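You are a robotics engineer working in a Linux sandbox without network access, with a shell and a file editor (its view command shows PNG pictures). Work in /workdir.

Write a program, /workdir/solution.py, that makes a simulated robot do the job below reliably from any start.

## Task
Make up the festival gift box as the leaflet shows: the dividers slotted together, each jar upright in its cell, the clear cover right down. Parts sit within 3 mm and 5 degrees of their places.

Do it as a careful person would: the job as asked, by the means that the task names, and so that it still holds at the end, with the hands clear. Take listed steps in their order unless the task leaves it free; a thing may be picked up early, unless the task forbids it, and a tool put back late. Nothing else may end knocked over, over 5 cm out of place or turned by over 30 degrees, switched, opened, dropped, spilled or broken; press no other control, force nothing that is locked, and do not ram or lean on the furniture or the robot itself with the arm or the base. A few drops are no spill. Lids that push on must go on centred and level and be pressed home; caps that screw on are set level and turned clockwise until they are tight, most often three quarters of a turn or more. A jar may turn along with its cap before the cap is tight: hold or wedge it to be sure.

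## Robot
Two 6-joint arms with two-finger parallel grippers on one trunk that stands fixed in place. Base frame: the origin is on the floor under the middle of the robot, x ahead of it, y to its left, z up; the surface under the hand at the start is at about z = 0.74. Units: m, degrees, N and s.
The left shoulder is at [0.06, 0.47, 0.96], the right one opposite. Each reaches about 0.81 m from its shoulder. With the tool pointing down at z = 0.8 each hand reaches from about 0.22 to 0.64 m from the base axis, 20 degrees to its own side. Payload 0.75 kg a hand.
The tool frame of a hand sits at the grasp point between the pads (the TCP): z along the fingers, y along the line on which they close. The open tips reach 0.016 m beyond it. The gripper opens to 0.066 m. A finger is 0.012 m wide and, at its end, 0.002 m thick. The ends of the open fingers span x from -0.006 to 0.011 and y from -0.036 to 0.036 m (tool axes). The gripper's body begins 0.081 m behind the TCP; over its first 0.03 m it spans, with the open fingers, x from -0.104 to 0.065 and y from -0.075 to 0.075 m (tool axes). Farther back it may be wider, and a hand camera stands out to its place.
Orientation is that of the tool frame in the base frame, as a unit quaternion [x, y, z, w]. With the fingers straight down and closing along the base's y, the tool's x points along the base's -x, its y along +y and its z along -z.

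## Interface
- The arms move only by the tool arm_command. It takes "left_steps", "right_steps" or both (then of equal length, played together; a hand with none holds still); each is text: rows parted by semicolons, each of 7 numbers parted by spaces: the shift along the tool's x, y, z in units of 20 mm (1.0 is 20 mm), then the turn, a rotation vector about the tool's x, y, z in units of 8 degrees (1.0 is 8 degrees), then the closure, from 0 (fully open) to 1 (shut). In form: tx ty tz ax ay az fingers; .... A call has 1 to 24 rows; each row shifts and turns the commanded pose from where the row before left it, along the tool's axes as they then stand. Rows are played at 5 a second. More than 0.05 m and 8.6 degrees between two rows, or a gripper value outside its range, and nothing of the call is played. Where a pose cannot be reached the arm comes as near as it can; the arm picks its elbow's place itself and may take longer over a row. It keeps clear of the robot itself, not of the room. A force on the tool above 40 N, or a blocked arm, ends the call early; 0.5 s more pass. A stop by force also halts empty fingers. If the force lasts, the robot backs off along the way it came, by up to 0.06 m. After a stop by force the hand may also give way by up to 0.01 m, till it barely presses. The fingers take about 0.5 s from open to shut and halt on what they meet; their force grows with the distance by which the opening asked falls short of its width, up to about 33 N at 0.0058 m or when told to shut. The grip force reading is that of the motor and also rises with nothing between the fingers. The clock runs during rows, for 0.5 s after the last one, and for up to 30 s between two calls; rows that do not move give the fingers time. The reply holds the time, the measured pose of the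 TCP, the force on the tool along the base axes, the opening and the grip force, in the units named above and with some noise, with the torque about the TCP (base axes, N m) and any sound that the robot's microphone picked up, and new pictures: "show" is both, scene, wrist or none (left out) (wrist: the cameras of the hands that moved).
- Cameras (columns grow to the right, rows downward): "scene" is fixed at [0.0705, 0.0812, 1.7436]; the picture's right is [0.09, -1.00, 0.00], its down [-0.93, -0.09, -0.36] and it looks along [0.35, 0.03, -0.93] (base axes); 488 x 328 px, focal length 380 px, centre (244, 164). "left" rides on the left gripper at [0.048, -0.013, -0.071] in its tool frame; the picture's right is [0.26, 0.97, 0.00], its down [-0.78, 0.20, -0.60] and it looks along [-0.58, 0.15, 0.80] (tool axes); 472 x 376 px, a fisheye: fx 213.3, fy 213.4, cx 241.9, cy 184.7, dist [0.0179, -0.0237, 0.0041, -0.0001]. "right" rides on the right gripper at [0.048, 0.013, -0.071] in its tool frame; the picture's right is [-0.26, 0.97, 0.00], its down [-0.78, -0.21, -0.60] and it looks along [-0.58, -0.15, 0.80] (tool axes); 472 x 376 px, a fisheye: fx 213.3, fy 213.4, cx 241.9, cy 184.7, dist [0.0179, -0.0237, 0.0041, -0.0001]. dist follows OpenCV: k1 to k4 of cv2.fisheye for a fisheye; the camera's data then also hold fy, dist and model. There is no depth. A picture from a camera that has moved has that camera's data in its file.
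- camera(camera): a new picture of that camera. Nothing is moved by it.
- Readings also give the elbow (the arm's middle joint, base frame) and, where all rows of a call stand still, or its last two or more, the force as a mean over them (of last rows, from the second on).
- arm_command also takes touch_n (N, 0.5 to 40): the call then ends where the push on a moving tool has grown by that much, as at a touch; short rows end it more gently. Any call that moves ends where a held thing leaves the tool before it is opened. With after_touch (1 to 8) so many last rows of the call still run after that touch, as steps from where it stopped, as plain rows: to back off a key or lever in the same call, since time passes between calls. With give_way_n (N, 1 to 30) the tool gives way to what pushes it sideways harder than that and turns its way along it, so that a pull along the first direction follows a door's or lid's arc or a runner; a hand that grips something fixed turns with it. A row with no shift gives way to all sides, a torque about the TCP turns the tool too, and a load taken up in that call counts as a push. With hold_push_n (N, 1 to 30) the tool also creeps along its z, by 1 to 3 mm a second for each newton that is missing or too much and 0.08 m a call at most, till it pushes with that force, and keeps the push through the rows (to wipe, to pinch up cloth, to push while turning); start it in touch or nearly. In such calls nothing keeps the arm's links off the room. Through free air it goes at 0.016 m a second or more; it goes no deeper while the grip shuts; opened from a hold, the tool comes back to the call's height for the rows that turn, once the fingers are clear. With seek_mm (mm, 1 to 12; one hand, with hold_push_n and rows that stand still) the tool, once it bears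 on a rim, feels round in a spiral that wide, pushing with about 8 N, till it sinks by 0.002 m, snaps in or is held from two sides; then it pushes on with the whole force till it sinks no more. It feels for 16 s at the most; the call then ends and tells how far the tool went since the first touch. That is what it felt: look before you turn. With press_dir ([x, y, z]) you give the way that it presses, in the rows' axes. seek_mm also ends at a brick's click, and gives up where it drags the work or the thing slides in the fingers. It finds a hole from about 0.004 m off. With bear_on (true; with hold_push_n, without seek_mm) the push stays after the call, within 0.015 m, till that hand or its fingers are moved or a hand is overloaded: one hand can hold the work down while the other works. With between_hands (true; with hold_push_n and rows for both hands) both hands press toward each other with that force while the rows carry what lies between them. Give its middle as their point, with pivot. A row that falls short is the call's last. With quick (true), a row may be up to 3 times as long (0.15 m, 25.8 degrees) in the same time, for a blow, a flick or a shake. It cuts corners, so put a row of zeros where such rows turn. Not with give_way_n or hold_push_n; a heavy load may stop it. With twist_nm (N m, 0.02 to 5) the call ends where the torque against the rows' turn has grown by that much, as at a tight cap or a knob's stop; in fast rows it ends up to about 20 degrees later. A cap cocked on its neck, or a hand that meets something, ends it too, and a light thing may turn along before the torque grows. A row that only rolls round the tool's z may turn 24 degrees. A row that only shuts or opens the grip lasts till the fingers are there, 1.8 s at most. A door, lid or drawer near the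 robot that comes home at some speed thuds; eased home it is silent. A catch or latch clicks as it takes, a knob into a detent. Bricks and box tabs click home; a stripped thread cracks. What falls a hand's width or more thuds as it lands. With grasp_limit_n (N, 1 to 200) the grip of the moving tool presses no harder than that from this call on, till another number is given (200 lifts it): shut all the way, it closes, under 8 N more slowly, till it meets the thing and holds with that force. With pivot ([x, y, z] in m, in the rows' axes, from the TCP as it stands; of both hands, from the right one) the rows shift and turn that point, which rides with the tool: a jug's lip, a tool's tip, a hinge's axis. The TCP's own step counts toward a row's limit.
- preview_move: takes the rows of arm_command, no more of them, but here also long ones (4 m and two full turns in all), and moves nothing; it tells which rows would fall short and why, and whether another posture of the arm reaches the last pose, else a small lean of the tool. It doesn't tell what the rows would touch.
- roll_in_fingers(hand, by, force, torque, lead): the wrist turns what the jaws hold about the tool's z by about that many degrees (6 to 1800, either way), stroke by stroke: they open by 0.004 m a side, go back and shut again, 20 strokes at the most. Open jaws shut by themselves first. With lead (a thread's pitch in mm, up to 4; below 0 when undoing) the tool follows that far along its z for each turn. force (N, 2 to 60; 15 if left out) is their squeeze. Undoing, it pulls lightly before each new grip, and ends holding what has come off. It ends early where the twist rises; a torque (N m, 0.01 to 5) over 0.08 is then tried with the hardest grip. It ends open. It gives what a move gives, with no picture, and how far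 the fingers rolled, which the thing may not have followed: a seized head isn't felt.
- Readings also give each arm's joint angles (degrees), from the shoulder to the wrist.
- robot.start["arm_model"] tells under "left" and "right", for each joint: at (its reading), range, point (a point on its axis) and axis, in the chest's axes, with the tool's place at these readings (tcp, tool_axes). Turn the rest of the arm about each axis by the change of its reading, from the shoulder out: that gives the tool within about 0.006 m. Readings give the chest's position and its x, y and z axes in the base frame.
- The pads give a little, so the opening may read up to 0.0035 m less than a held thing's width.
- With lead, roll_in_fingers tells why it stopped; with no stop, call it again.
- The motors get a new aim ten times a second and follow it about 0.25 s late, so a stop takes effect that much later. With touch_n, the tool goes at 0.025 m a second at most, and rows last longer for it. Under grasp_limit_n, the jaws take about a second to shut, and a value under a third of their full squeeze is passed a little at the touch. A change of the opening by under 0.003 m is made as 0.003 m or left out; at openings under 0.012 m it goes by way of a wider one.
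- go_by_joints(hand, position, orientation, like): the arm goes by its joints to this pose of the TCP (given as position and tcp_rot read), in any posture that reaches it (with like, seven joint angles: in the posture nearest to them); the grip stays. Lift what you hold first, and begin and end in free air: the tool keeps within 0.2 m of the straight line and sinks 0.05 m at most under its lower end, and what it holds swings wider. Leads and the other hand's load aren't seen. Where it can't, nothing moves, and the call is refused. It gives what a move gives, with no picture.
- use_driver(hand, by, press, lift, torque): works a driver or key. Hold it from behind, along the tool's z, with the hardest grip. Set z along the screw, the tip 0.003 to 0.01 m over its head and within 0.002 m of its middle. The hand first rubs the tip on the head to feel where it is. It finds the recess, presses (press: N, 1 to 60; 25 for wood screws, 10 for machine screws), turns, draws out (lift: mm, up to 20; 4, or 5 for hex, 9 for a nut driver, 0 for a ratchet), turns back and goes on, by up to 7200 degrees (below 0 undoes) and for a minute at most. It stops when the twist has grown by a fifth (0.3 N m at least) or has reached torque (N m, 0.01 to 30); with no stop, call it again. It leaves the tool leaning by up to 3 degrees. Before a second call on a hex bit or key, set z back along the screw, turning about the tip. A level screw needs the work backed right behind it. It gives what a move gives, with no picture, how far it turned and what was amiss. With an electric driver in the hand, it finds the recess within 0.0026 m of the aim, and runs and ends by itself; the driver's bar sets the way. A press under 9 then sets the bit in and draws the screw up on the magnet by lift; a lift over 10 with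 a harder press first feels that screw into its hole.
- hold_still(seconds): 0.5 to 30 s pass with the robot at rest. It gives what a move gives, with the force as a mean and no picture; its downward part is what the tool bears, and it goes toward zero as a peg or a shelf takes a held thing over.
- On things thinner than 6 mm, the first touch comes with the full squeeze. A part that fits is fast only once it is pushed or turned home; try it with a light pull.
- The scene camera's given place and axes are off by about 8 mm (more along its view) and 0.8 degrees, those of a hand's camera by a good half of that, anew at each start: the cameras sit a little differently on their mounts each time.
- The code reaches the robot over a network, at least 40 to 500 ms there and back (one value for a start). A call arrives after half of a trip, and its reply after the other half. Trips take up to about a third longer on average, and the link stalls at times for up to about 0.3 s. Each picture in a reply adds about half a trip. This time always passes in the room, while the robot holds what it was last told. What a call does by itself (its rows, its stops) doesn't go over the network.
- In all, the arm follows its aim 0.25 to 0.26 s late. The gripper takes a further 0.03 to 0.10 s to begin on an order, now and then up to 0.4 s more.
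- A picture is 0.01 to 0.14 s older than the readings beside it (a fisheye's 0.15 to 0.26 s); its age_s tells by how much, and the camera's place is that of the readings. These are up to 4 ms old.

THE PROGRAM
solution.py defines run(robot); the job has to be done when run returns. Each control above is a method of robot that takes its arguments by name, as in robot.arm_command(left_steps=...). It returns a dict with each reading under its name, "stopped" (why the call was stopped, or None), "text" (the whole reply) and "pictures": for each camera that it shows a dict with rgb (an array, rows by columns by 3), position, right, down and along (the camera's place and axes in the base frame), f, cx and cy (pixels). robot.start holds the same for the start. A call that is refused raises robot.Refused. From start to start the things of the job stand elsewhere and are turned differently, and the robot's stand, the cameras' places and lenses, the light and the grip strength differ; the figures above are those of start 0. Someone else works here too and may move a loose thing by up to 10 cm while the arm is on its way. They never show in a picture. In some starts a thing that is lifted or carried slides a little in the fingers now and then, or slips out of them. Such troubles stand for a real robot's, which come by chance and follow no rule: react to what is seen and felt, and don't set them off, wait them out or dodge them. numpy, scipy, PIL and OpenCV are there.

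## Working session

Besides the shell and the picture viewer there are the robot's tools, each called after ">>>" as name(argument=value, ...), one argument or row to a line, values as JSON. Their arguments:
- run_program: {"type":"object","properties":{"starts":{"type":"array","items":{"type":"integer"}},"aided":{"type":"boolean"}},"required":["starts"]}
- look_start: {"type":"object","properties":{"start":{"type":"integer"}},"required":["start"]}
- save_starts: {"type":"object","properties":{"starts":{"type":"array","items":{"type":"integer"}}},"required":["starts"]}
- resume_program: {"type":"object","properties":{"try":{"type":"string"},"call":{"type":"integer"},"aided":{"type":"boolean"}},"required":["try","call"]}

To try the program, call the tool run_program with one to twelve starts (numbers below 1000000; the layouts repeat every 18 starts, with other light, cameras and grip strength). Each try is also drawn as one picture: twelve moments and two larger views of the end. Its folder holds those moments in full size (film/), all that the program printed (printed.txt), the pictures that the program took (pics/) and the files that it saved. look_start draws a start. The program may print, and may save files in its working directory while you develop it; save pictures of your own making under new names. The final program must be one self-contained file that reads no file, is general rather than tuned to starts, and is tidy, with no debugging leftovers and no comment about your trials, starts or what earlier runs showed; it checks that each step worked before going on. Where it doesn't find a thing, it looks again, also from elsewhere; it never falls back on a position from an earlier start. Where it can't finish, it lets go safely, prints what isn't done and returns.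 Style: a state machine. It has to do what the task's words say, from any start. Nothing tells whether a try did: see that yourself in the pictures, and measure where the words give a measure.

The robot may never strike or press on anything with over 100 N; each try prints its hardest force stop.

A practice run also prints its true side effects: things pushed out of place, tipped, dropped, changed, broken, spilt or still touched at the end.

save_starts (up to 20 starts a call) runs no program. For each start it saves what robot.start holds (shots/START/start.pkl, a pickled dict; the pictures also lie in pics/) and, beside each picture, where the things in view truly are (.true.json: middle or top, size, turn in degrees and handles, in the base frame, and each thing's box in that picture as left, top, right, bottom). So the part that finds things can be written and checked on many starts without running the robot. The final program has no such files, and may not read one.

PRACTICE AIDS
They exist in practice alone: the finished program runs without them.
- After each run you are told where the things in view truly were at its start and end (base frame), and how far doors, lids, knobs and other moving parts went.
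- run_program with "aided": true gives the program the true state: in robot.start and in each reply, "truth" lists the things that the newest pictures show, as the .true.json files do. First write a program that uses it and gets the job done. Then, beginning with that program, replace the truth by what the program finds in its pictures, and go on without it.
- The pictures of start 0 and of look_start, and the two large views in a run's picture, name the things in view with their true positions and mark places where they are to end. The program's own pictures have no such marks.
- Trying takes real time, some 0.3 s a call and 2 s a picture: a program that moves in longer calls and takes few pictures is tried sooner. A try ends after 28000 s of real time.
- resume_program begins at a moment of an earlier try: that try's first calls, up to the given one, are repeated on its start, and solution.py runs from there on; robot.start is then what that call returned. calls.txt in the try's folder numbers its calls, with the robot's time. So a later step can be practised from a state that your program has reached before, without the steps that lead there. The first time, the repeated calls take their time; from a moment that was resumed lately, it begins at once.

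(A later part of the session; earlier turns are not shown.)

```bash
cd /workdir && cat src/25_plan.py src/30_things.py
```

```text
# ---------------------------------------------------------------- searching the table from above

CELL = 2.5 * MM
PLAN_X, PLAN_Y = np.arange(0.15, 0.78, CELL), np.arange(-0.56, 0.60, CELL)


def plan(view, camera, image, height):
    """The image as it lies on the level plane that many mm over the table, and where that plane is seen."""
    x, y = np.meshgrid(PLAN_X, PLAN_Y, indexing="ij")
    pixels = view.pixels(apply(inv(camera), np.stack([x, y, np.full_like(x, TABLE_Z + height * MM)], -1)))
    seen = view.sample(view.open, pixels)
    return view.sample(image, pixels) * seen, seen


def footprint(view, camera, image, heights):
    """1 where the image is set at all of these heights, -1 where it is clear at any, 0 where unseen."""
    plans = [plan(view, camera, image, height) for height in heights]
    return np.min([value for value, _ in plans], 0) - np.max([seen - value for value, seen in plans], 0)


def search(evidence, shape, size, yaws):
    """Score (1 at best) and level pose at which shape(x, y), in mm and within size, suits the evidence best."""
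    axis = np.arange(-int(size * MM / CELL), int(size * MM / CELL) + 1) * CELL / MM
    x, y = np.meshgrid(axis, axis, indexing="ij")
    best = (-9.0, None)
    for yaw in yaws:
        c, s = np.cos(yaw), np.sin(yaw)
        kernel = shape(c * x + s * y, c * y - s * x).astype(np.float32)
        kernel /= 2 * np.where(kernel > 0, kernel[kernel > 0].sum(), -kernel[kernel < 0].sum())
        _, score, _, (j, i) = cv2.minMaxLoc(cv2.filter2D(evidence, -1, kernel, borderType=cv2.BORDER_CONSTANT))
        if score > best[0]:
            best = (score, flat(PLAN_X[i], PLAN_Y[j], TABLE_Z, yaw))
    return best


# ---------------------------------------------------------------- the things (mm)

PLINTH, PLINTH_TOP = 94.0, 4.0
WALL_IN, GROOVE_END, WALL_OUT, RIM, FLOOR = 78.4, 82.3, 85.7, 35.0, 5.0
GROOVE_AT, GROOVE_WIDTH = 26.62, 4.1


def quarter_turns(blocks):
    out = []
    for k in range(4):
        turn = rot(UP * k * 90 * DEG).round()
        out += [(turn @ low, turn @ high, paint) for low, high, paint in blocks]
    return out


def box_blocks():
    a, b = GROOVE_AT - GROOVE_WIDTH / 2, GROOVE_AT + GROOVE_WIDTH / 2
    side = [((GROOVE_END, -WALL_OUT, PLINTH_TOP), (WALL_OUT, WALL_OUT, RIM), "red")]
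    side += [((WALL_IN, y0, FLOOR), (GROOVE_END, y1, RIM - 0.3), "red")
             for y0, y1 in ((-GROOVE_END, -b), (-a, a), (b, WALL_IN))]
    return quarter_turns(side) + [((-PLINTH, -PLINTH, 0), (PLINTH, PLINTH, PLINTH_TOP), "red"),
                                  ((-GROOVE_END, -GROOVE_END, 1), (GROOVE_END, GROOVE_END, FLOOR), "red")]


def search_box(view, camera, before=None):
    """The box's rough pose, turned by quarters to be nearest to the one before."""
    def shape(x, y):
        r = np.maximum(np.abs(x), np.abs(y))
        return 1.0 * ((r > 74) & (r < 88)) - 1.0 * ((r > 93) & (r < 108))

    score, place = search(footprint(view, camera, view.mask("red"), (2, RIM)), shape, 150, np.arange(-45, 45, 3) * DEG)
    if score < 0.3:
        return None
    yaw = 0.0 if before is None else yaw_of(before)
    return flat(*place[:3, 3], yaw + wrap(yaw_of(place) - yaw, 90 * DEG))


class Fingers:
    """The outlines of the two fingertips in the tool's frame."""

    OUTLINE = np.array([(14.7, 12.6, -13.6), (8.4, 0.3, 16.4), (-1.4, -0.1, 15.5), (-11.6, 2.6, -14.5)])

    def __init__(self, opening):
        points, tangents = [], []
        for side in (1, -1):
            corners = (self.OUTLINE + [0, opening / 2, 0]) * [1, side, 1] * MM
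            for a, b, count in zip(corners, corners[1:], (14, 6, 14)):
                points += list(np.linspace(a, b, count + 2)[1:-1])
                tangents += [unit(b - a) * side] * count
        self.points, self.tangents = np.array(points), np.array(tangents)

    def match(self, view, t, reach):
        def suits(sides):
            before, behind = sides(view.open)
            return ramp(behind - before, 0.2, 0.7)

        at, normals = view.across(apply(t, self.points), self.tangents @ t[:3, :3].T)
        matches = Matches(view, self.points, at, normals, find_steps(view, at, normals, reach, suits, clear=False))
        matches.expected = len(at)
        return matches


LENGTH, THICKNESS, HEIGHT, SLOT_WIDTH = 163.0, 3.0, 28.0, 4.6
BOARD_HALF, BOARD_TOP, RAIL_TOP = np.array([170.0, 100.0]), 10.0, 19.0
RACK = (-150.0, -115.0, -80.0, -45.0)


def divider_blocks(slots_up):
    """A divider lies along its x; its origin is the middle of its lower edge."""
    a, b, t = GROOVE_AT - SLOT_WIDTH / 2, GROOVE_AT + SLOT_WIDTH / 2, THICKNESS / 2
    whole, cut = ((0, HEIGHT / 2), (HEIGHT / 2, HEIGHT))[::1 if slots_up else -1]
    spans = [(-LENGTH / 2, LENGTH / 2, whole), (-LENGTH / 2, -b, cut), (-a, a, cut), (b, LENGTH / 2, cut)]
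    return [((x0, -t, z0), (x1, t, z1), "card") for x0, x1, (z0, z1) in spans]


def top_edge(view, t):
    """For the divider with this pose in the camera's frame: how much of its top edge looks gold,
    and how clearly both slots break that edge (each 0 to 1)."""
    along, aside = np.meshgrid(np.arange(-10, 10.1, 0.5), np.arange(-2, 2.1, 0.5))
    beside, golds, breaks = np.abs(along[0]) > 5, [], []
    for middle in (-GROOVE_AT, GROOVE_AT):
        pixels = view.pixels(apply(t, np.stack([along + middle, aside, 0 * along + HEIGHT], -1) * MM))
        gold, light = view.sample(view.mask("gold"), pixels), view.sample(view.value, pixels)
        row = (gold * light)[:, beside].mean(1).argmax()
        trend = np.polyval(np.polyfit(along[0, beside], light[row, beside], 1), along[0])
        golds.append(gold[row, beside].mean())
        breaks.append(np.abs(light[row] / np.maximum(trend, 0.01) - 1)[~beside].max())
    return np.mean(golds), min(breaks)


def board_blocks(racked):
    """The board with the dividers that stand in those places of its rack."""
    blocks = [((*-BOARD_HALF, 0), (*BOARD_HALF, BOARD_TOP), "wood")]
    for k in racked:
        blocks.append(((RACK[k] - THICKNESS / 2, -LENGTH / 2, RAIL_TOP),
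                       (RACK[k] + THICKNESS / 2, LENGTH / 2, BOARD_TOP + HEIGHT), "gold"))
    return blocks


def search_board(view, camera, before=None):
    def shape(x, y):
        r = np.maximum(np.abs(x) - BOARD_HALF[0], np.abs(y) - BOARD_HALF[1])
        return 1.0 * ((r > -30) & (r < -2)) - 1.0 * ((r > 4) & (r < 24))

    evidence = footprint(view, camera, np.maximum(view.mask("wood"), view.mask("gold")), (2, BOARD_TOP))
    score, place = search(evidence, shape, 230, np.arange(-44, 45, 2) * DEG)
    return place if score > 0.3 else None


JAR_RADIUS, JAR_HEIGHT, LID_HEIGHT, RING_RADIUS = 22.0, 52.0, 14.0, 18.3
TRAY_FLOOR, TRAY_RIM, TRAY_MARGIN = 4.0, 12.0, 42.0
CIRCLE = np.array([rot(UP * k * 7.5 * DEG)[:, 0] for k in range(48)])


class Lid:
    """A jar's lid with its white ring; the origin is the middle of its top."""

    def __init__(self, paint):
        self.paint = paint

    def match(self, view, t, reach):
        def suits(sides):
            inside, outside = sides(view.mask(self.paint))
            return ramp(inside - outside, 0.2, 0.7)

        eye, tangents = inv(t)[:3, 3], np.cross(UP, CIRCLE) @ t[:3, :3].T
        near = CIRCLE @ eye > JAR_RADIUS * MM
        points = (CIRCLE * JAR_RADIUS - UP * np.where(near, LID_HEIGHT, 0.5)[:, None]) * MM
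        at, normals = view.across(apply(t, points), tangents)
        matches = Matches(view, points, at, normals, find_steps(view, at, normals, reach, suits), 0.3)
        if reach <= 5:
            points = CIRCLE * RING_RADIUS * MM
            at, normals = view.across(apply(t, points), tangents)
            half_width = np.clip(1.1 * MM * view.focal[0] / np.linalg.norm(eye), 1.5, 3.5)
            found = find_lines(view, view.paleness, at, normals, reach, half_width, 0.02)
            matches += Matches(view, points, at, normals, found)
        return matches


class Packed:
    """The box together with the lids (paint, place in the box) of the jars that stand in it."""

    def __init__(self, box, lids):
        self.box, self.lids = box, lids

    def match(self, view, t, reach):
        matches = self.box.match(view, t, reach)
        for paint, point in self.lids:
            lid = Lid(paint).match(view, t @ pose(point), reach)
            lid.points, lid.weights = lid.points + point, 0.3 * lid.weights
            matches += lid
        return matches


def search_lids(view, camera, height):
    """Paints and rough places of the lids whose tops are about that many mm over the table."""
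    axis = np.arange(-13, 14) * CELL / MM
    radius = np.hypot(*np.meshgrid(axis, axis))
    inside, around = 1.0 * (radius < 19), 1.0 * ((radius > 26) & (radius < 31))
    kernel = (inside / inside.sum() - 0.5 * around / around.sum()).astype(np.float32) / 1.5
    lids = []
    for paint in ("pink", "orange", "blue"):
        mask = cv2.morphologyEx(view.mask(paint), cv2.MORPH_CLOSE, disc(2))
        scores = cv2.filter2D(footprint(view, camera, mask, (height - 9, height)), -1, kernel)
        for _ in range(6):
            _, score, _, (j, i) = cv2.minMaxLoc(scores)
            if score < 0.45:
                break
            lids.append((score, paint, np.array([PLAN_X[i], PLAN_Y[j], TABLE_Z + height * MM])))
            cv2.circle(scores, (j, i), 15, 0, -1)
    return [lid[1:] for lid in sorted(lids, key=lambda lid: -lid[0])]


class Prism:
    """The room that a thing takes up: a rounded rectangle (mm) from the table up to its top."""

    def __init__(self, place, half, radius, top, paint=None):
        self.place, self.half, self.radius, self.top = flat(*place[:2, 3], TABLE_Z, yaw_of(place)), half, radius, top
        self.paint = paint

    def clearance(self, points):
        """How far (mm) the points are outside."""
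        points = apply(inv(self.place), points) / MM
        beyond = np.abs(points[..., :2]) - self.half
        beside = np.linalg.norm(np.maximum(beyond, 0), axis=-1) + np.minimum(beyond.max(-1), 0) - self.radius
        return np.maximum(beside, points[..., 2] - self.top)

    def outline(self, view, camera):
        """The polygon that covers it in a picture."""
        ring = np.clip(2 * CIRCLE[:, :2], -1, 1) * self.half + CIRCLE[:, :2] * (self.radius + 2)
        points = np.vstack([np.c_[ring, np.full(len(ring), height)] for height in (0, self.top + 1)]) * MM
        return cv2.convexHull(view.pixels(apply(inv(camera) @ self.place, points)).astype(np.int32))


class FallenJar:
    """Finds a jar that stands or lies anyhow, by laying its coloured surface over pictures from several sides.

    Its pose has the origin in its middle and z towards the lid."""

    def __init__(self, paint, box, others):
        self.paint, self.box, self.others, self.pictures = paint, box, others, []
        outward, end = CIRCLE[::2], JAR_HEIGHT / 2
        parts = [(outward * JAR_RADIUS + UP * height, outward, 4) for height in np.arange(2 - end, end, 4)]
        parts += [(outward * radius + UP * side * end, 0 * outward + UP * side, 4 * radius / JAR_RADIUS)
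                  for radius in (4, 8, 12, 16, 20) for side in (1, -1)]
        self.points = np.vstack([points for points, _, _ in parts]) * MM
        self.normals = np.vstack([normals * area for _, normals, area in parts])
        self.on_lid = self.points[:, 2] > (end - LID_HEIGHT) * MM

    def add(self, view, camera):
        """Takes in a picture. The other things may hide the jar, and their colours are not its own."""
        free, own = view.open.copy(), view.open.copy()
        for thing in self.others:
            for image in (free, own) if thing.paint == self.paint else (free,):
                cv2.fillConvexPoly(image, thing.outline(view, camera), 0)
        lid, body = (cv2.morphologyEx(view.mask(paint), cv2.MORPH_CLOSE, disc(2)) for paint in (self.paint, "card"))
        lid = np.maximum(lid, binary_fill_holes(lid > 0.5))
        signs = np.dstack([lid * own - (1 - lid) * free, (body * (1 - lid) - 0.5 - 0.5 * lid) * free])
        self.pictures.append((view, camera, signs))

    def rate(self, middles, axes):
        """For each guess how much of the jar's colours it covers, and how well it suits the pictures (1 at best)."""
        across = unit(np.cross(axes, [0.6, 0.8, 0]))
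        frames = np.stack([across, np.cross(axes, across), axes], 1)
        points, normals = middles[:, None] + self.points @ frames, self.normals @ frames
        exposed = self.box.clearance(points) > -8
        score, told, size = 0, 0, 1e-6
        for view, camera, signs in self.pictures:
            rays = camera[:3, 3] - points
            areas = np.maximum((rays * normals).sum(-1), 0) / np.linalg.norm(rays, axis=-1) ** 3
            found = view.sample(signs, view.pixels(apply(inv(camera), points)))
            found = np.where(self.on_lid, found[..., 0], found[..., 1])
            found = areas * np.where(exposed, found, np.maximum(found, 0))
            score, told, size = score + found.sum(1), told + np.abs(found).sum(1), size + areas.sum(1)
        sunk = ramp(TABLE_Z - points[..., 2].min(1), 2 * MM, 30 * MM)
        return score - sunk * size, score / np.maximum(told, 0.3 * size)

    def refine(self, middle, axis, doubt, swing):
        """Score, rating and pose of the best guess within about `doubt` mm and `swing` radians."""
        random, mean = np.random.RandomState(0), np.r_[middle, axis]
        covariance = np.diag(np.repeat([doubt * MM, swing], 3) ** 2)
        for _ in range(12):
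            guesses = random.multivariate_normal(mean, covariance, 160)
            guesses[:, 3:] = unit(guesses[:, 3:])
            scores, ratings = self.rate(guesses[:, :3], guesses[:, 3:])
            best = np.argsort(-scores)[:20]
            mean, covariance = guesses[best].mean(0), 0.3 * covariance + np.cov(guesses[best].T)
        axis = unit(mean[3:])
        tilt = rot(unit(np.cross(UP, axis)) * np.arccos(axis[2]))
        return scores[best].mean(), ratings[best].mean(), pose(mean[:3], tilt)

    def search(self):
        """The jar's pose, or None."""
        heights, finds = np.arange(20, 100, 10), []
        votes = [sum(plan(view, camera, np.maximum(signs.max(-1), 0), height)[0] for view, camera, signs in self.pictures)
                 for height in heights]
        votes = np.array([cv2.GaussianBlur(layer, (0, 0), 5) for layer in votes])
        for _ in range(3):
            k, i, j = np.unravel_index(votes.argmax(), votes.shape)
            middle = np.array([PLAN_X[i], PLAN_Y[j], TABLE_Z + heights[k] * MM])
            finds += [self.refine(middle, UP * side / 2, 10, 0.8) for side in (1, -1)]
            votes[:, max(i - 14, 0):i + 14, max(j - 14, 0):j + 14] = 0
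        _, rating, place = max(finds, key=lambda find: find[0])
        note("fallen", self.paint, np.array([f[1] for f in finds]), rating, place[:3, 3] / MM, place[:3, 2])
        return place if rating > 0.5 else None


COVER_HALF, COVER_TOP, RIBBON_HALF, BOW_TOP = 89.5, 57.4, 5.3, 79.0


class Cover:
    """The clear cover's gold edges and ribbons; the origin is the middle of its lower rim."""

    def __init__(self):
        h, top, r = COVER_HALF, COVER_TOP, RIBBON_HALF
        self.wires = self.samples([((h, -h, top), (h, h, top), 32)])
        self.ribbons = self.samples([((24, -r, top), (h, -r, top), 12), ((h, r, top), (24, r, top), 12)])

    @staticmethod
    def samples(segments):
        points, tangents = [], []
        for k in range(4):
            for a, b, count in segments:
                a, b = np.array([a, b]) @ rot(UP * k * 90 * DEG).T * MM
                points += list(np.linspace(a, b, count + 2)[1:-1])
                tangents += [unit(b - a)] * count
        return np.array(points), np.array(tangents)

    def match(self, view, t, reach):
        def suits(sides):
            inside, outside = sides(view.mask("gold"))
            return ramp(inside - outside, 0.2, 0.7)

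        points, tangents = self.ribbons
        at, normals = view.across(apply(t, points), tangents @ t[:3, :3].T)
        matches = Matches(view, points, at, normals, find_steps(view, at, normals, reach, suits))
        points, tangents = self.wires
        at, normals = view.across(apply(t, points), tangents @ t[:3, :3].T)
        half_width = np.clip(1.6 * MM * view.focal[0] / np.linalg.norm(t[:3, 3]), 2, 3.5)
        found = find_lines(view, view.yellowness, at, normals, reach, half_width, 0.05)
        return matches + Matches(view, points, at, normals, found)


def search_cover(view, camera, height):
    """The rough pose of the cover whose rim is about that many mm over the table."""
    def shape(x, y):
        across, along = np.minimum(np.abs(x), np.abs(y)), np.maximum(np.abs(x), np.abs(y))
        return (along < 85) * (1.0 * ((across < 5) | (np.hypot(x, y) < 12)) - 1.0 * ((across > 11) & (along > 30)
                                                                                    & (across < 24)))

    evidence = footprint(view, camera, view.mask("gold"), (height + COVER_TOP,))
    score, place = search(evidence, shape, 100, np.arange(-45, 45, 3) * DEG)
    return pose(UP * height * MM) @ place if score > 0.25 else None
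```

```bash
cd /workdir && cat src/40_arm.py src/50_scene.py
```

```text
# ---------------------------------------------------------------- the arms

OPEN = 66.0
REACH, WRIST, MOST_LEAN = 0.580, 0.2, 42 * DEG
ROW = np.repeat([20 * MM, 8 * DEG], 3)
JOINTS = [0, 1, 3, 4, 5, 6]
MASSES = np.array([0.8, 0.9, 0.9])
DEAD_BAND = np.array([0.17, 1.15, 0.48, 0.14, 0.19, 0.28]) * DEG


class Trouble(Exception):
    """A step did not work."""

    weight = 1


class Missing(Trouble):
    """A search of the whole table was in vain."""

    weight = 4


class Arm:
    """One arm: its kinematics, its readings, and moves that make up for the joints' friction.

    `errors` (joint offsets, sag under load, camera mount) turn read poses into true ones; the Scene learns them."""

    ERROR_SIGMAS = np.r_[np.array([1.0, 1.0, 1.0, 2.5, 2.5, 2.5]) * DEG, np.array([0.1, 0.1, 0.3]) * DEG,
                         np.array([4, 4, 7]) * MM, np.full(3, 0.5 * DEG)]

    def __init__(self, robot, side):
        self.robot, self.side = robot, side
        start, model = robot.start, robot.start["arm_model"][side]
        chest = pose(start["chest position"], np.array(start["chest axes"]).T)
        self.zero = np.radians(model["at"])[JOINTS]
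        self.limits = np.radians(model["range"])[JOINTS]
        self.points = apply(chest, np.array(model["point"])[JOINTS])
        self.axes = unit(np.array(model["axis"])[JOINTS] @ chest[:3, :3].T)
        self.tip = chest @ pose(model["tcp"], Rotation.from_matrix(np.array(model["tool_axes"]).T).as_matrix())
        self.shoulder = self.points[1]
        self.errors = np.zeros(len(self.ERROR_SIGMAS))
        self.white = None
        view = View(start["pictures"][side])
        self.mount = inv(self.read_pose(start)) @ view.read_pose
        self.take(start)
        self.command, self.opening = self.read_pose(start), OPEN
        # Per joint: where the dead band of (command - angle) is centred, its half width, and their covariance.
        self.band = np.c_[np.zeros(6), DEAD_BAND]
        self.band_cov = np.array([np.diag([0.4 * DEG, 0.3 * width]) ** 2 for width in DEAD_BAND])

    # ---- kinematics

    def chain(self, q):
        """The tool's pose, its Jacobian and the joints' gravity torques."""
        turn, shift, axes, points = np.eye(3), np.zeros(3), [], []
        for axis, point, angle in zip(self.axes, self.points, q - self.zero):
            axes.append(turn @ axis)
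            points.append(turn @ point + shift)
            turn = turn @ rot(axis * angle)
            shift = points[-1] - turn @ point
        tool, axes, points = pose(shift, turn) @ self.tip, np.array(axes), np.array(points)
        centres = (points[[1, 2, 4]] + [points[2], points[4], tool[:3, 3]]) / 2
        levers = centres[None] - points[:, None]
        moments = (axes[:, 1, None] * levers[..., 0] - axes[:, 0, None] * levers[..., 1]) * 9.81 * MASSES
        torques = (moments * (np.arange(6)[:, None] < [2, 4, 6])).sum(1)
        return tool, np.vstack([np.cross(axes, tool[:3, 3] - points).T, axes.T]), torques

    def solve(self, target, q):
        scale = np.repeat([1, 0.2], 3)
        for _ in range(40):
            tool, jacobian, _ = self.chain(q)
            error = np.r_[target[:3, 3] - tool[:3, 3], rotvec(target[:3, :3] @ tool[:3, :3].T)] * scale
            if np.linalg.norm(error) < 1e-6:
                return q
            jacobian = jacobian * scale[:, None]
            step = np.linalg.solve(jacobian.T @ jacobian + 1e-6 * np.eye(6), jacobian.T @ error)
            q = q + step * min(1, 0.3 / np.abs(step).max())
        raise Trouble(f"the {self.side} arm cannot reach there")

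    def bend(self, q, errors):
        """True less read joint angles."""
        bend = errors[:6].copy()
        bend[[1, 2, 4]] += errors[6:9] * self.chain(q)[2][[1, 2, 4]]
        return bend

    def tool(self, q=None, errors=None):
        q, errors = self.q if q is None else q, self.errors if errors is None else errors
        return self.chain(q + self.bend(q, errors))[0]

    def lens(self, errors=None):
        """The camera's pose in the tool's frame."""
        return self.mount @ to_pose((self.errors if errors is None else errors)[9:])

    def joints_for(self, target, q):
        """The readings at which the tool is truly at the target."""
        true = self.solve(target, q + self.bend(q, self.errors))
        q = true - self.bend(true, self.errors)
        if ((q < self.limits[:, 0]) | (q > self.limits[:, 1])).any():
            raise Trouble(f"the {self.side} arm's joints cannot go there")
        return q

    def stretch(self, target):
        return np.linalg.norm(apply(target, [0, 0, -WRIST]) - self.shoulder)

    def azimuth(self, position):
        return np.arctan2(position[1] - self.shoulder[1], position[0] - self.shoulder[0])

    def lean_for(self, position, heading):
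        """The least lean with which the hand reaches the position; beyond MOST_LEAN if none does."""
        leans, offset = np.arange(0, MOST_LEAN, DEG), position - self.shoulder
        ahead = offset[0] * np.cos(heading) + offset[1] * np.sin(heading)
        stretches = np.sqrt(offset @ offset + WRIST ** 2 + 2 * WRIST * (np.cos(leans) * offset[2] - np.sin(leans) * ahead))
        if stretches.min() > REACH:
            return MOST_LEAN + (stretches.min() - REACH) / WRIST
        return leans[np.argmax(stretches <= REACH)]

    def facing(self, place, period=np.pi):
        """The place, turned by a multiple of the period so that its x points away from the shoulder."""
        off = yaw_of(place) - self.azimuth(place[:3, 3])
        return place @ flat(0, 0, 0, wrap(off, period) - off)

    # ---- readings

    def read_pose(self, reply):
        return pose(reply[self.side + "_position"], Rotation.from_quat(reply[self.side + "_tcp_rot"]).as_matrix())

    def take(self, reply):
        self.q = self.solve(self.read_pose(reply), np.radians(reply[self.side + "_joint angles"])[JOINTS])
        self.width = reply[self.side + "_gripper_width"] / MM
        self.support = reply[self.side + "_ft_force"][2]
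        self.stopped = reply.get("stopped") or next((key for key in reply if "out of reach" in key), None)

    def view(self, reply=None):
        """A new picture from the hand's camera, or the one in the reply."""
        reply = reply or self.robot.camera(camera=self.side)
        view = View(reply["pictures"][self.side], self.white)
        view.arm, view.q, view.opening = self, self.solve(view.read_pose @ inv(self.mount), self.q), self.width
        self.white = view.white
        return view

    # ---- moves

    def slack(self, q, direction):
        """What the command must lead the joints by to move them in these directions (-1 to 1)."""
        extra = np.array([0, 0.16 * DEG * (self.chain(q)[2][1] - 8), 0, 0, 0, 0])
        return self.band[:, 0] - extra + direction * np.maximum(self.band[:, 1] + extra, 0)

    def learn(self, direction, shortfall):
        """A Kalman step for each joint's dead band."""
        for j in np.nonzero(np.abs(direction) > 0.99)[0]:
            h = np.array([1.0, direction[j]])
            gain = self.band_cov[j] @ h / (h @ self.band_cov[j] @ h + (0.12 * DEG) ** 2)
            self.band[j] += gain * np.clip(shortfall[j], -2 * DEG, 2 * DEG)
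            self.band_cov[j] -= np.outer(gain, h @ self.band_cov[j])

    def steps(self, rows):
        text = "; ".join(" ".join(f"{value:.5f}" for value in (*row, 1 - self.opening / OPEN)) for row in rows)
        return {self.side + "_steps": text}

    def play(self, commands, **options):
        """Sends joint commands as rows."""
        rows, command = [], self.command
        for q in commands:
            aim, parts = self.chain(q)[0], 2
            while parts > 1:
                row = to_six(inv(command) @ aim) / ROW
                parts = 1 + int(max(np.linalg.norm(row[:3]) / 2.4, np.linalg.norm(row[3:])))
                rows.append(row / parts)
                command = command @ to_pose(row / parts * ROW)
        for first in range(0, len(rows), 24):
            part = np.round(rows[first:first + 24], 5)
            reply = self.robot.arm_command(**self.steps(part), **options)
            self.take(reply)
            for row in part:
                self.command = self.command @ to_pose(row * ROW)
            if self.stopped:
                self.command = self.read_pose(reply)
                self.band_cov[:, 0, 0] += DEAD_BAND ** 2
                raise Trouble(f"the {self.side} arm was stopped: {self.stopped}")

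    def path(self, targets, step=30.0):
        """Joint readings on straight lines through true poses, at most `step` mm apart, and the ways they move."""
        path, directions, start = [self.q], [], self.tool()
        for target in targets:
            shift, turn = target[:3, 3] - start[:3, 3], rotvec(start[:3, :3].T @ target[:3, :3])
            count = int(np.ceil(1.5 * max(np.linalg.norm(shift) / (step * MM),
                                          np.linalg.norm(turn) / (min(step / 4, 6.5) * DEG), 0.1)))
            shares = np.linspace(0, 1, count + 1)
            shares = shares * shares * (3 - 2 * shares)
            for share, part in zip(shares[1:], np.diff(shares)):
                path.append(self.joints_for(pose(start[:3, 3] + shift * share, start[:3, :3] @ rot(turn * share)),
                                            path[-1]))
                directions.append(np.clip((path[-1] - path[-2]) / part / (0.07 * DEG), -1, 1))
            start = target
        return np.array(path), directions

    def has_way(self, targets):
        """Whether the arm gets through these poses, and a little lower, with its wrist bent and clear of the robot."""
        try:
            path = self.path(targets + [raised(targets[-1], -12)])[0]
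        except Trouble:
            return False
        if np.abs(path[:, 4]).min() < 15 * DEG:
            return False
        aims = [self.command] + [self.chain(q + self.slack(q, 0))[0] for q in path[::-4][::-1]]
        rows = [to_six(inv(a) @ b) / ROW for a, b in zip(aims, aims[1:])]
        return "fall short" not in self.robot.preview_move(**self.steps(rows))["text"]

    def move(self, *targets, step=30.0, free=True):
        """Straight through true poses. In free air the arm learns its friction."""
        path, directions = self.path(targets, step)
        commands = [q + self.slack(q, direction) for q, direction in zip(path, [0.8 * directions[0]] + directions)]
        self.band_cov[:, 0, 0] += (0.03 * DEG) ** 2 + (0.008 * np.abs(np.diff(path, axis=0)).sum()) ** 2 / 4
        self.band_cov[:, 1, 1] += (0.02 * DEAD_BAND) ** 2
        self.play(commands + [commands[-1]] * 2 + [path[-1] + self.slack(path[-1], 0)])
        blocked = free and self.support > 11 and self.tool()[2, 3] > targets[-1][2, 3] + 2 * MM
        if blocked or self.miss(targets[-1]) > 25:
            self.grip(self.opening)
            raise Trouble(f"the {self.side} arm falls short")
        if free:
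            self.learn(directions[-1], path[-1] - self.q)

    def miss(self, target):
        """How far (mm) the tool, or what lies within a hand's width of it, is off the target; height counts less."""
        tool = self.tool()
        shift, turn = tool[:3, 3] - target[:3, 3], rotvec(tool[:3, :3] @ target[:3, :3].T)
        return np.linalg.norm(np.r_[shift * [1, 1, 0.3], 0.06 * turn]) / MM

    def reach(self, *targets, within=1.0, step=30.0, free=True):
        self.move(*targets, step=step, free=free)
        for _ in range(4 if free else 2):
            if self.miss(targets[-1]) < within:
                break
            self.move(targets[-1], step=10, free=free)

    def within_reach(self, target):
        """The pose, drawn towards the shoulder if the arm is too short for it."""
        inward = unit((self.shoulder - target[:3, 3]) * [1, 1, 0])
        return pose(inward * max(0, self.stretch(target) - REACH - 12 * MM)) @ target

    def rise(self, height, free=True):
        self.move(self.within_reach(raised(self.tool(), height)), step=14, free=free)

    def grip(self, opening, **options):
        self.opening = opening
        self.play([self.q + self.slack(self.q, 0)] * 4, **options)


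# ---------------------------------------------------------------- what is known of the scene

def camera_of(view, errors=None):
    return view.arm.tool(view.q, errors) @ view.arm.lens(errors)


def reaches_for(view, guess, covariance, size):
    """Shrinking search widths (pixels) for a model of that size (mm) with that uncertainty."""
    sigmas = np.sqrt(np.diag(covariance))
    doubt = (sigmas[:3].max() + 0.5 * size * MM * sigmas[3:].max()) * view.focal[0] / np.linalg.norm(guess[:3, 3])
    return [reach for reach in (30, 24, 18, 12, 8, 5) if reach < 2.5 * doubt] + [4, 3, 2, 2]


class Scene:
    """One Kalman filter for the errors of both arms and the level poses of the landmarks."""

    SLOP = spread(0.6, 0.6, 0.6, 0.2, 0.2, 0.2)

    def __init__(self, arms, landmarks):
        count = len(Arm.ERROR_SIGMAS)
        self.slots = {arm: np.arange(count) + k * count for k, arm in enumerate(arms)}
        self.slots.update({name: np.arange(3) + len(arms) * count + 3 * k for k, name in enumerate(landmarks)})
        self.state = np.zeros(len(arms) * count + 3 * len(landmarks))
        self.cov = np.diag(np.r_[np.tile(Arm.ERROR_SIGMAS, len(arms)), np.ones(3 * len(landmarks))] ** 2)
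        self.found = set()

    def where(self, name, state=None):
        x, y, yaw = (self.state if state is None else state)[self.slots[name]]
        return flat(x, y, TABLE_Z, yaw)

    def put(self, name, place, doubt=15.0):
        """Starts a landmark anew, within about that many mm."""
        slot = self.slots[name]
        self.state[slot] = place[0, 3], place[1, 3], yaw_of(place)
        self.cov[slot], self.cov[:, slot] = 0, 0
        self.found.add(name)
        self.loosen(name, doubt)

    def loosen(self, name, doubt):
        """The landmark may have been nudged by about that many mm."""
        slot = self.slots[name]
        self.cov[slot, slot] += (doubt * MM * np.array([1, 1, 5])) ** 2

    def slopes(self, predict, slots, state):
        back, out = inv(predict(state)), np.zeros((6, len(state)))
        for k in slots:
            out[:, k] = to_six(back @ predict(state + 1e-6 * (np.arange(len(state)) == k))) / 1e-6
        return out

    def absorb(self, arm, predict, slots, fit):
        noise = np.linalg.inv(fit.info + 1e-3 * np.eye(6)) + self.SLOP
        state = self.state
        for _ in range(2):
            h = self.slopes(predict, slots, state)
            gain = self.cov @ h.T @ np.linalg.inv(h @ self.cov @ h.T + noise)
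            state = self.state + gain @ (to_six(inv(predict(state)) @ fit.pose) + h @ (state - self.state))
        self.state, self.cov = state, self.cov - gain @ h @ self.cov
        self.cov = (self.cov + self.cov.T) / 2
        self.cov[self.slots[arm], self.slots[arm]] += (0.015 * Arm.ERROR_SIGMAS) ** 2 * (np.arange(15) < 6)
        for each in self.slots:
            if isinstance(each, Arm):
                each.errors = self.state[self.slots[each]]

    def fit(self, view, model, predict, slots, size, tries):
        """Fits the model where it is predicted."""
        h = self.slopes(predict, slots, self.state)
        guess, covariance = predict(self.state), h @ self.cov @ h.T + 4 * self.SLOP
        reaches = reaches_for(view, guess, covariance, size)
        fit = best_fit(view, model, guess, covariance, reaches, tries if len(reaches) > 5 else 1)
        note("measure", view, fit)
        return fit

    def measure_fingers(self, view):
        slot = self.slots[view.arm]

        def predict(state):
            return inv(view.arm.lens(state[slot]))

        fit = self.fit(view, Fingers(view.opening), predict, slot[9:], 30, 3)
        if fit.share > 0.6:
            self.absorb(view.arm, predict, slot[9:], fit)

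    def sight(self, view, name, model, finder, least):
        """The landmark's pose in the camera's frame, or None. It is searched for if it fits badly where it was."""
        slots = np.r_[self.slots[view.arm], self.slots[name]]

        def predict(state):
            return inv(camera_of(view, state[self.slots[view.arm]])) @ self.where(name, state)

        def sound(fit, share):
            return fit is not None and fit.share > share and fit.support > 50 and fit.surprise < 40

        fit = self.fit(view, model, predict, slots, 100, 4) if name in self.found else None
        before = self.where(name) if fit else None
        for place in [] if sound(fit, 0.55) else [finder(view, camera_of(view), before), before]:
            if place is None or (place is before and sound(fit, least)):
                continue
            kept = self.state.copy(), self.cov.copy(), set(self.found)
            self.put(name, place, 5 if place is before else 15)
            other = self.fit(view, model, predict, slots, 100, 4)
            if sound(other, least + 0.1) and (not sound(fit, least) or other.support > 1.2 * fit.support):
                fit = other
            else:
                self.state, self.cov, self.found = kept
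        if not sound(fit, least):
            return None
        self.absorb(view.arm, predict, slots, fit)
        return fit.pose
```

```bash
cd /workdir && sed -n 1,470p src/60_job.py
```

```text
# ---------------------------------------------------------------- the job

TRAVEL_Z = TABLE_Z + 135 * MM
PITCH = 2 * GROOVE_AT
DEPTH = RIM - FLOOR
WALL_MIDDLE = (WALL_IN + WALL_OUT) / 2
PAD = np.array([3.0, 0.0, 0.0]) * MM
CELLS = ([("pink", (0, 0))] + [("orange", cell) for cell in ((0, -1), (1, 0), (-1, 0), (0, 1))]
         + [("blue", cell) for cell in ((1, -1), (-1, -1), (1, 1), (-1, 1))])
DIVIDER_GRIP = np.array([-PITCH, 0, HEIGHT]) * MM
WEAVE = ((0.5, -1.5), (-1.5, 1.5), (-3.5, -1.5), (-5.5, 1), (-7, 0))  # mm over the rim, mm aside
BOW = UP * BOW_TOP * MM
SWEEP = [np.array([0.44, y, TABLE_Z]) for y in (0.33, 0.08, -0.1, -0.28)]
# Points of the hand, 56 mm open, in the tool's frame: the fingers' edges and the gripper's body.
HAND = np.array([(3 + x * (9 - 0.27 * z), y * side, z) for z in (16, 5, -10, -25, -45) for x in (-1, 1)
                 for y in (28, 36 - 0.4 * z) for side in (-1, 1)]
                + list(itertools.product(np.linspace(-104, 65, 7), np.linspace(-75, 75, 7), (-81, -111)))) * MM


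def apart(a, b):
    """The level distance (mm) between two poses."""
    return np.linalg.norm(a[:2, 3] - b[:2, 3]) / MM


def rectangle(place, half):
    """Points round a level rectangle."""
    t = np.linspace(-1, 1, 25)
    edges = np.vstack([np.c_[t, t * 0 + s] for s in (-1, 1)] + [np.c_[t * 0 + s, t] for s in (-1, 1)])
    return apply(place, np.c_[edges * half * MM, np.zeros(len(edges))])


def gap(place, points):
    """How far (mm) the points stay from the plinth of a box in that place."""
    return np.abs(apply(inv(place), points)[:, :2]).max(1).min() / MM - PLINTH


def by_cost(options):
    return sorted(options, key=lambda option: option[0])


def beneath(t):
    """The point of the table under a pose."""
    return np.r_[t[:2, 3], TABLE_Z]


def between(a, b, share):
    return flat(*(a[:3, 3] + share * (b[:3, 3] - a[:3, 3])), yaw_of(a) + share * wrap(yaw_of(b) - yaw_of(a)))


def grasp(point, heading, lean, depth):
    """The tool's pose with the fingertips that many mm under a point, and the pads astride it."""
    rotation = hand_down(heading, lean)
    tips = rotation @ (PAD + [0, 0, 16 * MM])
    return pose(point - tips + rotation[:, 2] * depth * MM / np.cos(lean), rotation)


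def divider_seat(number):
    """Where a divider belongs in the box: 0 and 1 with their slots up, 2 and 3 across them."""
    return flat(0, 0, 0, number // 2 * 90 * DEG) @ pose(np.array([0, GROOVE_AT * (1 - number % 2 * 2), FLOOR]) * MM)


def lid_seat(number):
    """Where a jar's lid belongs in the box, turned to a diagonal, where the fingers have room."""
    return flat(*np.r_[np.array(CELLS[number][1]) * PITCH, FLOOR + JAR_HEIGHT] * MM, 45 * DEG)


COVER_SEAT = pose(UP * PLINTH_TOP * MM)


def rack_place(number):
    return flat(RACK[number] * MM, 0, BOARD_TOP * MM, 90 * DEG)


def by_corners(near, far):
    """A divider's pose in its seat's frame from its lower corners: near (along, aside, up), far (aside, up); mm."""
    rotation = rot(UP * (far[0] - near[1]) / LENGTH) @ rot([0, (near[2] - far[1]) / LENGTH, 0])
    return pose((np.array(near) - [LENGTH / 2, 0, 0]) * MM, rotation) @ pose((LENGTH / 2 * MM, 0, 0))


def shifts(t, points):
    """How far (mm) the pose shifts these points (mm)."""
    return apply(t, np.array(points) * MM) / MM - points


DIVIDER_CORNERS = [(-LENGTH / 2, 0, 0), (LENGTH / 2, 0, 0)]
JAR_ENDS = [(0, 0, 0), (0, 0, -JAR_HEIGHT)]
COVER_CORNERS = [(x, y, 0) for x in (-COVER_HALF, COVER_HALF) for y in (-COVER_HALF, COVER_HALF)]


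class Load:
    """A part for a hand: its model, its seat in the box, the covariance of its slips and the state that seats it.

    `held` is its pose in the tool's frame; a `watcher` is the other hand, looking on."""

    def __init__(self, arm, model, seat, slip, state, number=None, watcher=None):
        self.arm, self.model, self.seat, self.slip, self.state = arm, model, seat, slip, state
        self.number, self.watcher = number, watcher
        self.held = self.origin = self.width = self.rack = None
        self.setbacks = 0


class Job:
    """Each state is a method that returns the next one, or raises Trouble."""

    def __init__(self, robot):
        self.arms = self.left, self.right = Arm(robot, "left"), Arm(robot, "right")
        self.start = robot.start
        self.scene = Scene(self.arms, ["box", "board"])
        self.racked = dict.fromkeys(range(4))  # place in the rack: slots up?
        self.seated = []  # the dividers that are right down
        self.unchecked = None  # the divider or cover that was let go at the box and is not yet seen to be down
        self.jars = []  # (paint, top of the lid) of the jars outside the box
        self.shunned = []  # where a jar did not come to hand
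        self.filled = {}  # cell: top of the lid in the box
        self.centrings = [0] * len(CELLS)
        self.inspected = self.covered = False
        self.box = self.tray = self.cover = self.load = self.fallen = None
        self.mishap = SWEEP[0]  # where the last setback was
        self.busy = self.left  # the arm that last went for a thing
        self.pulls = self.rescues = 0
        self.random = np.random.RandomState(0)  # Varies the grasp from one attempt to the next.
        self.models = {}

    def progress(self):
        return len(self.seated) + len(self.filled) + self.covered

    def off_centre(self, number):
        return np.linalg.norm((self.filled[number] - lid_seat(number)[:3, 3])[:2]) / MM

    def lost(self):
        """The paints of which a jar is neither in its cell nor known to stand outside the box."""
        wanted = [CELLS[k][0] for k in range(len(CELLS)) if k not in self.filled]
        return [paint for paint in PAINTS if wanted.count(paint) > [jar[0] for jar in self.jars].count(paint)]

    def undone(self):
        missing = [f"divider {k + 1} is not seated" for k in range(4) if k not in self.seated]
        for k, (paint, cell) in enumerate(CELLS):
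            if k not in self.filled or self.off_centre(k) > 3:
                missing.append(f"the {paint} jar is not in its place in cell {cell}")
        return missing + ([] if self.covered else ["the cover is not right down"])

    # ---- moving about

    def route(self, arm, target):
        """Up, across and down to the target."""
        here, load = arm.tool(), self.load
        height = TRAVEL_Z + (25 * MM if load and load.arm is arm and isinstance(load.model, Cover) else 0)
        return [arm.within_reach(raised(t, (height - t[2, 3]) / MM)) for t in (here, target)
                if t[2, 3] < height - 8 * MM and apart(here, target) > 15] + [target]

    def travel(self, arm, target, within=None):
        stops = self.route(arm, target)
        arm.reach(*stops, within=within) if within else arm.move(*stops)

    def clearance(self, points):
        """How far (mm) the points stay from the table and from what is known to stand on it."""
        things = [(self.box, WALL_OUT, 0, RIM), (self.scene.where("board"), BOARD_HALF, 0, RAIL_TOP)]
        things += [(pose(top), 0, JAR_RADIUS, FLOOR + JAR_HEIGHT) for _, top in self.standing()]
        things += [] if self.cover is None else [(self.cover, COVER_HALF, 0, BOARD_TOP + COVER_TOP)]
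        heights = (points[:, 2] - TABLE_Z) / MM
        beside = np.linalg.norm((points[:, None] - self.tray)[..., :2], axis=-1).min(1) / MM - 5
        room = np.minimum(heights - TRAY_FLOOR, np.maximum(beside, heights - TRAY_RIM))
        for place, half, radius, top in things:
            beyond = np.abs(apply(inv(place), points)[:, :2]) / MM - half
            beside = np.linalg.norm(np.maximum(beyond, 0), axis=1) + np.minimum(beyond.max(1), 0) - radius
            room = np.minimum(room, np.maximum(beside, heights - top))
        return room.min()

    def best_way(self, options):
        """Among (cost, arm, target) a cheap one that leaves the hand room and to which the arm has a way."""
        options = [option for option in options if option[1].stretch(raised(option[2], 50)) < REACH]
        options = [(cost + (4 * max(0, 6 - self.clearance(apply(target, HAND))) + 8 * self.random.rand()) * DEG,
                    arm, target) for cost, arm, target in by_cost(options)[:1200]]
        for _, arm, target in by_cost(options)[:80]:
            if arm.has_way(self.route(arm, target)):
                return arm, target
        raise Trouble("no hand has a way there")

    def other(self, arm):
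        return self.left if arm is self.right else self.right

    def make_room(self, arm, place, room=330):
        """Parks the other hand if it is within that many mm of the place."""
        if apart(self.other(arm).tool(), place) < room:
            self.park(self.other(arm))

    def park(self, arm):
        position = np.array([0.27, 0.75 * arm.shoulder[1], 0.98])
        target = pose(position, hand_down(arm.azimuth(position)))
        if arm.miss(target) > 40:
            arm.opening = OPEN
            self.travel(arm, target)

    @staticmethod
    def vantage(arm, point, distance, turn, least, ahead=14):
        """The tool's pose that has the point that many mm from the camera and degrees ahead of the fingers."""
        for lean in np.arange(least * DEG, MOST_LEAN + 10 * DEG, 2 * DEG):
            rotation = hand_down(arm.azimuth(point) + turn * DEG, lean)
            ray = rotation @ [-np.sin(ahead * DEG), 0, np.cos(ahead * DEG)]
            target = pose(point - ray * distance * MM - rotation @ arm.mount[:3, 3], rotation)
            target[2, 3] = max(target[2, 3], TRAVEL_Z - 5 * MM)
            if arm.stretch(target) < REACH:
                break
        return arm.within_reach(target)

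    def look(self, arm, point, distance, turn=0, lean=6):
        """A picture of the point from that many mm away, with the hand turned and leant by that many degrees."""
        target = self.vantage(arm, point, distance, turn, lean)
        self.make_room(arm, target)
        self.travel(arm, target)
        return arm.view()

    def post(self, arm):
        """Puts the idle hand where it sees the box from the side."""
        target = self.vantage(arm, raised(self.box, 25)[:3, 3], 330, 10 * np.sign(arm.shoulder[1]), 32, 22)
        if arm.miss(target) > 25:
            arm.opening = OPEN
            self.travel(arm, target)

    def nearer(self, point):
        return min(self.arms, key=lambda arm: np.linalg.norm(point - arm.shoulder))

    @staticmethod
    def lean_for(arm, places, point, height):
        """The lean with which a hand, headed along their x, reaches that point of these places and that much higher."""
        return max(3 * DEG, *(arm.lean_for(apply(t, point) + UP * height * MM, yaw_of(t)) for t in places))

    def divider_hand(self, source, seat):
        """The lean and the arm that suit carrying a divider between these places, and the places as it faces them."""
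        options = []
        for arm in self.arms:
            places = [arm.facing(source), arm.facing(seat)]
            options.append((self.lean_for(arm, places, DIVIDER_GRIP, 50), arm, places))
        return by_cost(options)[0]

    # ---- seeing

    def model(self, blocks):
        key = repr(blocks)
        if key not in self.models:
            self.models[key] = Solid(blocks)
        return self.models[key]

    def contents(self):
        """Blocks without paint for what stands in the box."""
        blocks = []
        for number in self.seated:
            ends = np.array([(-LENGTH, -THICKNESS, 0), (LENGTH, THICKNESS, 2 * HEIGHT)]) / 2
            blocks.append((*(apply(divider_seat(number), ends * MM) / MM).round(2), ""))
        for number in self.filled:
            top = lid_seat(number)[:3, 3] / MM
            blocks += [(top - [a, b, JAR_HEIGHT], top + [a, b, 1], "") for a, b in ((23, 10), (10, 23), (19, 19))]
        return blocks

    def box_solid(self):
        return self.model(box_blocks() + self.contents())

    def see_box(self, view):
        lids = [(CELLS[number][0], point) for number, point in self.filled.items()]
        place = self.scene.sight(view, "box", Packed(self.box_solid(), lids), search_box, 0.25)
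        if place is not None:
            self.box = place = camera_of(view) @ place
        return place

    def see_board(self, view):
        place = self.scene.sight(view, "board", self.model(board_blocks(self.racked)), search_board, 0.4)
        return None if place is None else camera_of(view) @ place

    @staticmethod
    def fit(view, model, guess, covariance, least):
        """The fit of a thing that is about where it is guessed (in the camera's frame), or None."""
        fit = best_fit(view, model, guess, covariance, reaches_for(view, guess, covariance, 60), 4)
        note("see", view, fit)
        return fit if fit.share > least and fit.support > 12 else None

    def see(self, view, model, guess, covariance, least):
        return self.see_best(view, model, [guess], covariance, least)

    def see_best(self, view, model, guesses, covariance, least):
        """The pose that the picture supports best among fits from these guesses, or None."""
        fits = [self.fit(view, model, inv(camera_of(view)) @ guess, covariance, least) for guess in guesses]
        fit = max(filter(None, fits), key=lambda fit: fit.support - fit.surprise, default=None)
        return None if fit is None else camera_of(view) @ fit.pose

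    def see_cover(self, view):
        guesses = [search_cover(view, camera_of(view), height) for height in (BOARD_TOP, RIM + 10)]
        cover = self.see_best(view, Cover(), [t for t in guesses if t is not None], spread(8, 8, 8, 3, 3, 4), 0.45)
        self.cover = self.cover if cover is None else cover

    def see_packed(self, view, numbers):
        """Where the lids of the jars in these cells are in the box; those that are not seen are left out."""
        box, lids = self.see_box(view), {}
        for k in numbers if box is not None else ():
            lid = self.see(view, Lid(CELLS[k][0]), box @ lid_seat(k), spread(2, 2, 0.5, 0.5, 0.5, 0.1), 0.3)
            if lid is not None:
                lids[k] = (inv(box) @ lid)[:3, 3]
        return lids

    def standing(self):
        """Paint and top of each jar that is known to stand, outside the box or in it."""
        return self.jars + [(CELLS[k][0], apply(self.box, point)) for k, point in self.filled.items()]

    def in_box(self, point):
        return self.box is not None and gap(self.box, point[None]) < 0

    def see_jars(self, view):
        for paint, point in search_lids(view, camera_of(view), TRAY_FLOOR + JAR_HEIGHT):
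            if not self.in_box(point) and all(np.linalg.norm(point - spot) > 30 * MM for spot in self.shunned):
                lid = self.see(view, Lid(paint), pose(point), spread(4, 4, 3, 1, 1, 0.1), 0.3)
                if lid is not None:
                    self.forget_jar(lid[:3, 3])
                    self.jars.append((paint, lid[:3, 3]))

    def forget_jar(self, point):
        self.jars = [jar for jar in self.jars if np.linalg.norm(jar[1] - point) > 35 * MM]

    def see_all(self, view):
        self.see_box(view)
        self.see_board(view)
        self.see_jars(view)
        self.see_cover(view)

    def search(self, what, found, near=None):
        """Looks from one place after another until found() holds."""
        for turn in (0, 35, -35):
            for point in ([] if near is None else [near]) + SWEEP:
                if found():
                    return
                self.see_all(self.look(self.nearer(point), point, 280, turn))
        if not found():
            raise Missing(f"cannot find {what}")

    # ---- handling

    def pick(self, load, place, hold, see, opening, force, widths):
        """Comes down on a thing in steps, with see(view, place) telling anew where it is, and grips it."""
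        arm = self.busy = load.arm
        self.make_room(arm, place)
        self.make_room(arm, self.box, 120 if load.watcher else 330)
        arm.opening, closing = opening, (place @ hold)[:3, 1]
        for height, within in ((70, 5), (28, 3), (0, 1.3)):
            above = pose(unit(UP - closing * closing[2]) * height * MM)
            target = above @ place @ hold
            self.travel(arm, target, within) if height == 70 else arm.reach(target, within=within, step=12 + height)
            place = see(arm.view(), place)
            if place is None or arm.miss(above @ place @ hold) > 4 + height / 2:
                raise Trouble("a thing is not where it was")
        arm.grip(0, grasp_limit_n=force)
        note("grip", arm.width)
        if not widths[0] < arm.width < widths[1]:
            raise Trouble("the grip missed")
        load.origin, load.width, load.held = arm.tool(), arm.width, inv(arm.tool()) @ place
        load.held[1, 3] -= apply(load.held, hold[:3, 3])[1]
        self.load = load

    def goal(self, offset):
        """The tool's pose that brings the load to that offset from its seat."""
        return self.box @ self.load.seat @ offset @ inv(self.load.held)

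    def offset(self):
        return inv(self.box @ self.load.seat) @ self.load.arm.tool() @ self.load.held

    def watch(self):
        """Looks at the box and the load; returns the load's offset from its seat."""
        load = self.load
        views = [arm.view() for arm in (load.watcher, load.arm) if arm]
        boxes = [self.see_box(view) for view in views]
        if any(box is None for box in boxes):
            raise Trouble("the box is not where it was")
        tool, covariance = load.arm.tool(views[-1].q), load.slip
        for view, box in zip(views, boxes):
            box = inv(camera_of(view)) @ box
            to_camera = box @ inv(self.box) @ tool
            model = Screened(load.model, self.box_solid(), box) if load.watcher else load.model
            fit = self.fit(view, model, to_camera @ load.held, covariance, 0.4)
            if fit is None and view is views[0]:
                covariance = 9 * covariance
                fit = self.fit(view, model, to_camera @ load.held, covariance, 0.27)
            if fit is not None:
                load.held = inv(to_camera) @ fit.pose
                covariance = np.linalg.inv(np.linalg.inv(covariance) + fit.info)
            elif view is views[0]:
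                note("UNSEEN")
                break
        note("offset", to_six(self.offset()) / np.repeat([MM, DEG], 3), to_six(load.held)[:3] / MM)
        return self.offset()

    def hover(self, offset, within):
        """Brings the load to that offset from its seat, in free air."""
        arm = self.load.arm
        for _ in range(5):
            self.travel(arm, self.goal(offset), within)
            if self.load.watcher:
                self.post(self.load.watcher)
            self.watch()
            if arm.miss(self.goal(offset)) < 1.5 * within + 0.5:
                return
        raise Trouble("the part does not come to its place")

    def nudge(self, *offsets, step=5):
        """A slow move in which the load may touch; returns where it has got to."""
        self.load.arm.move(*map(self.goal, offsets), step=step, free=False)
        self.scene.loosen("box", 1)
        return self.watch()

    def release(self, opening):
        arm = self.load.arm
        arm.grip(opening)
        self.load = None
        self.scene.loosen("box", 1.5)
        arm.rise(45)
        arm.opening = OPEN
        return arm

    # ---- states

    def survey(self):
        for arm in self.arms:
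            view = arm.view(self.start)
            self.scene.measure_fingers(view)
            self.see_all(view)
        self.search("the box and the board", lambda: len(self.scene.found) == 2)
        for arm, turns in ((self.right, (-30, 25)), (self.left, (40, -40))):
            if arm is self.right:
                self.see_all(self.look(arm, apply(self.scene.where("board"), [0.04, 0, 0.04]), 280, -15))
            elif self.jars:
                self.see_all(self.look(arm, np.mean([point for _, point in self.jars], 0), 260))
            for turn in turns:
                self.see_all(self.look(arm, self.scene.where("box")[:3, 3], 250, turn))
        self.search("the jars", lambda: len(self.jars) >= 8)
        (x, y), size, angle = cv2.minAreaRect(np.float32([point[:2] / MM for _, point in self.jars]))
        self.tray = rectangle(flat(x * MM, y * MM, 0, angle * DEG), np.array(size) / 2 + TRAY_MARGIN)
        return self.pull_box

    def strain(self, box):
        """The largest lean that the hands need for a box in that place."""
        board = self.scene.where("board")
        leans = [self.divider_hand(board @ rack_place(k), box @ divider_seat(k))[0] for k in range(4)]
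        leans.append(self.lean_for(self.right, [self.right.facing(box @ flat(0, 0, 0, 45 * DEG), 90 * DEG)], BOW, 50) * 0.7)
        corner = self.left.facing(box @ lid_seat(5), 90 * DEG)
        return max(*leans, self.lean_for(self.left, [corner], 0 * UP, 60))

    def work_place(self, box):
        """A free place on the table in which both hands reach the box well."""
        fixed = np.vstack([self.tray, rectangle(self.scene.where("board"), BOARD_HALF)])
        things = np.vstack([fixed] + [rectangle(pose(point), np.full(2, JAR_RADIUS)) for _, point in self.jars]
                           + ([] if self.cover is None else [rectangle(self.cover, COVER_HALF)]))
        places = []
        for yaw in np.arange(-12, 31, 6) * DEG:
            nearest = fixed[:, 0].min() + PLINTH * MM * (abs(np.cos(yaw)) + abs(np.sin(yaw)))
            for x in nearest + np.array([0, 15, 30, 60]) * MM:
                places += [flat(x, y, TABLE_Z, yaw) for y in np.arange(-0.1, 0.25, 0.008)]
        places = [place for place in places if gap(place, things) > 12]
        places.sort(key=lambda t: self.strain(t) + (0.3 * apart(t, box) - 2 * min(gap(t, things), 30)) * MM)
        for place in places:
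            if all(gap(between(box, place, share), things) > min(5, gap(box, things)) for share in (0.25, 0.5, 0.75)):
                return place
        return box

    def pull_box(self):
        """Draws the box by a wall to where the hands reach it well."""
        box = self.scene.where("box")
        goal = self.work_place(box)
        note("goal", xyy(goal), self.strain(goal) / DEG, self.strain(box) / DEG)
        options = []
        for side, step, arm in itertools.product(range(4), (0, -1, 1), self.arms):
            turn = flat(0, 0, 0, side * 90 * DEG)
            if tuple(apply(turn, [-1, step, 0])[:2].round()) not in [CELLS[k][1] for k in self.filled]:
```

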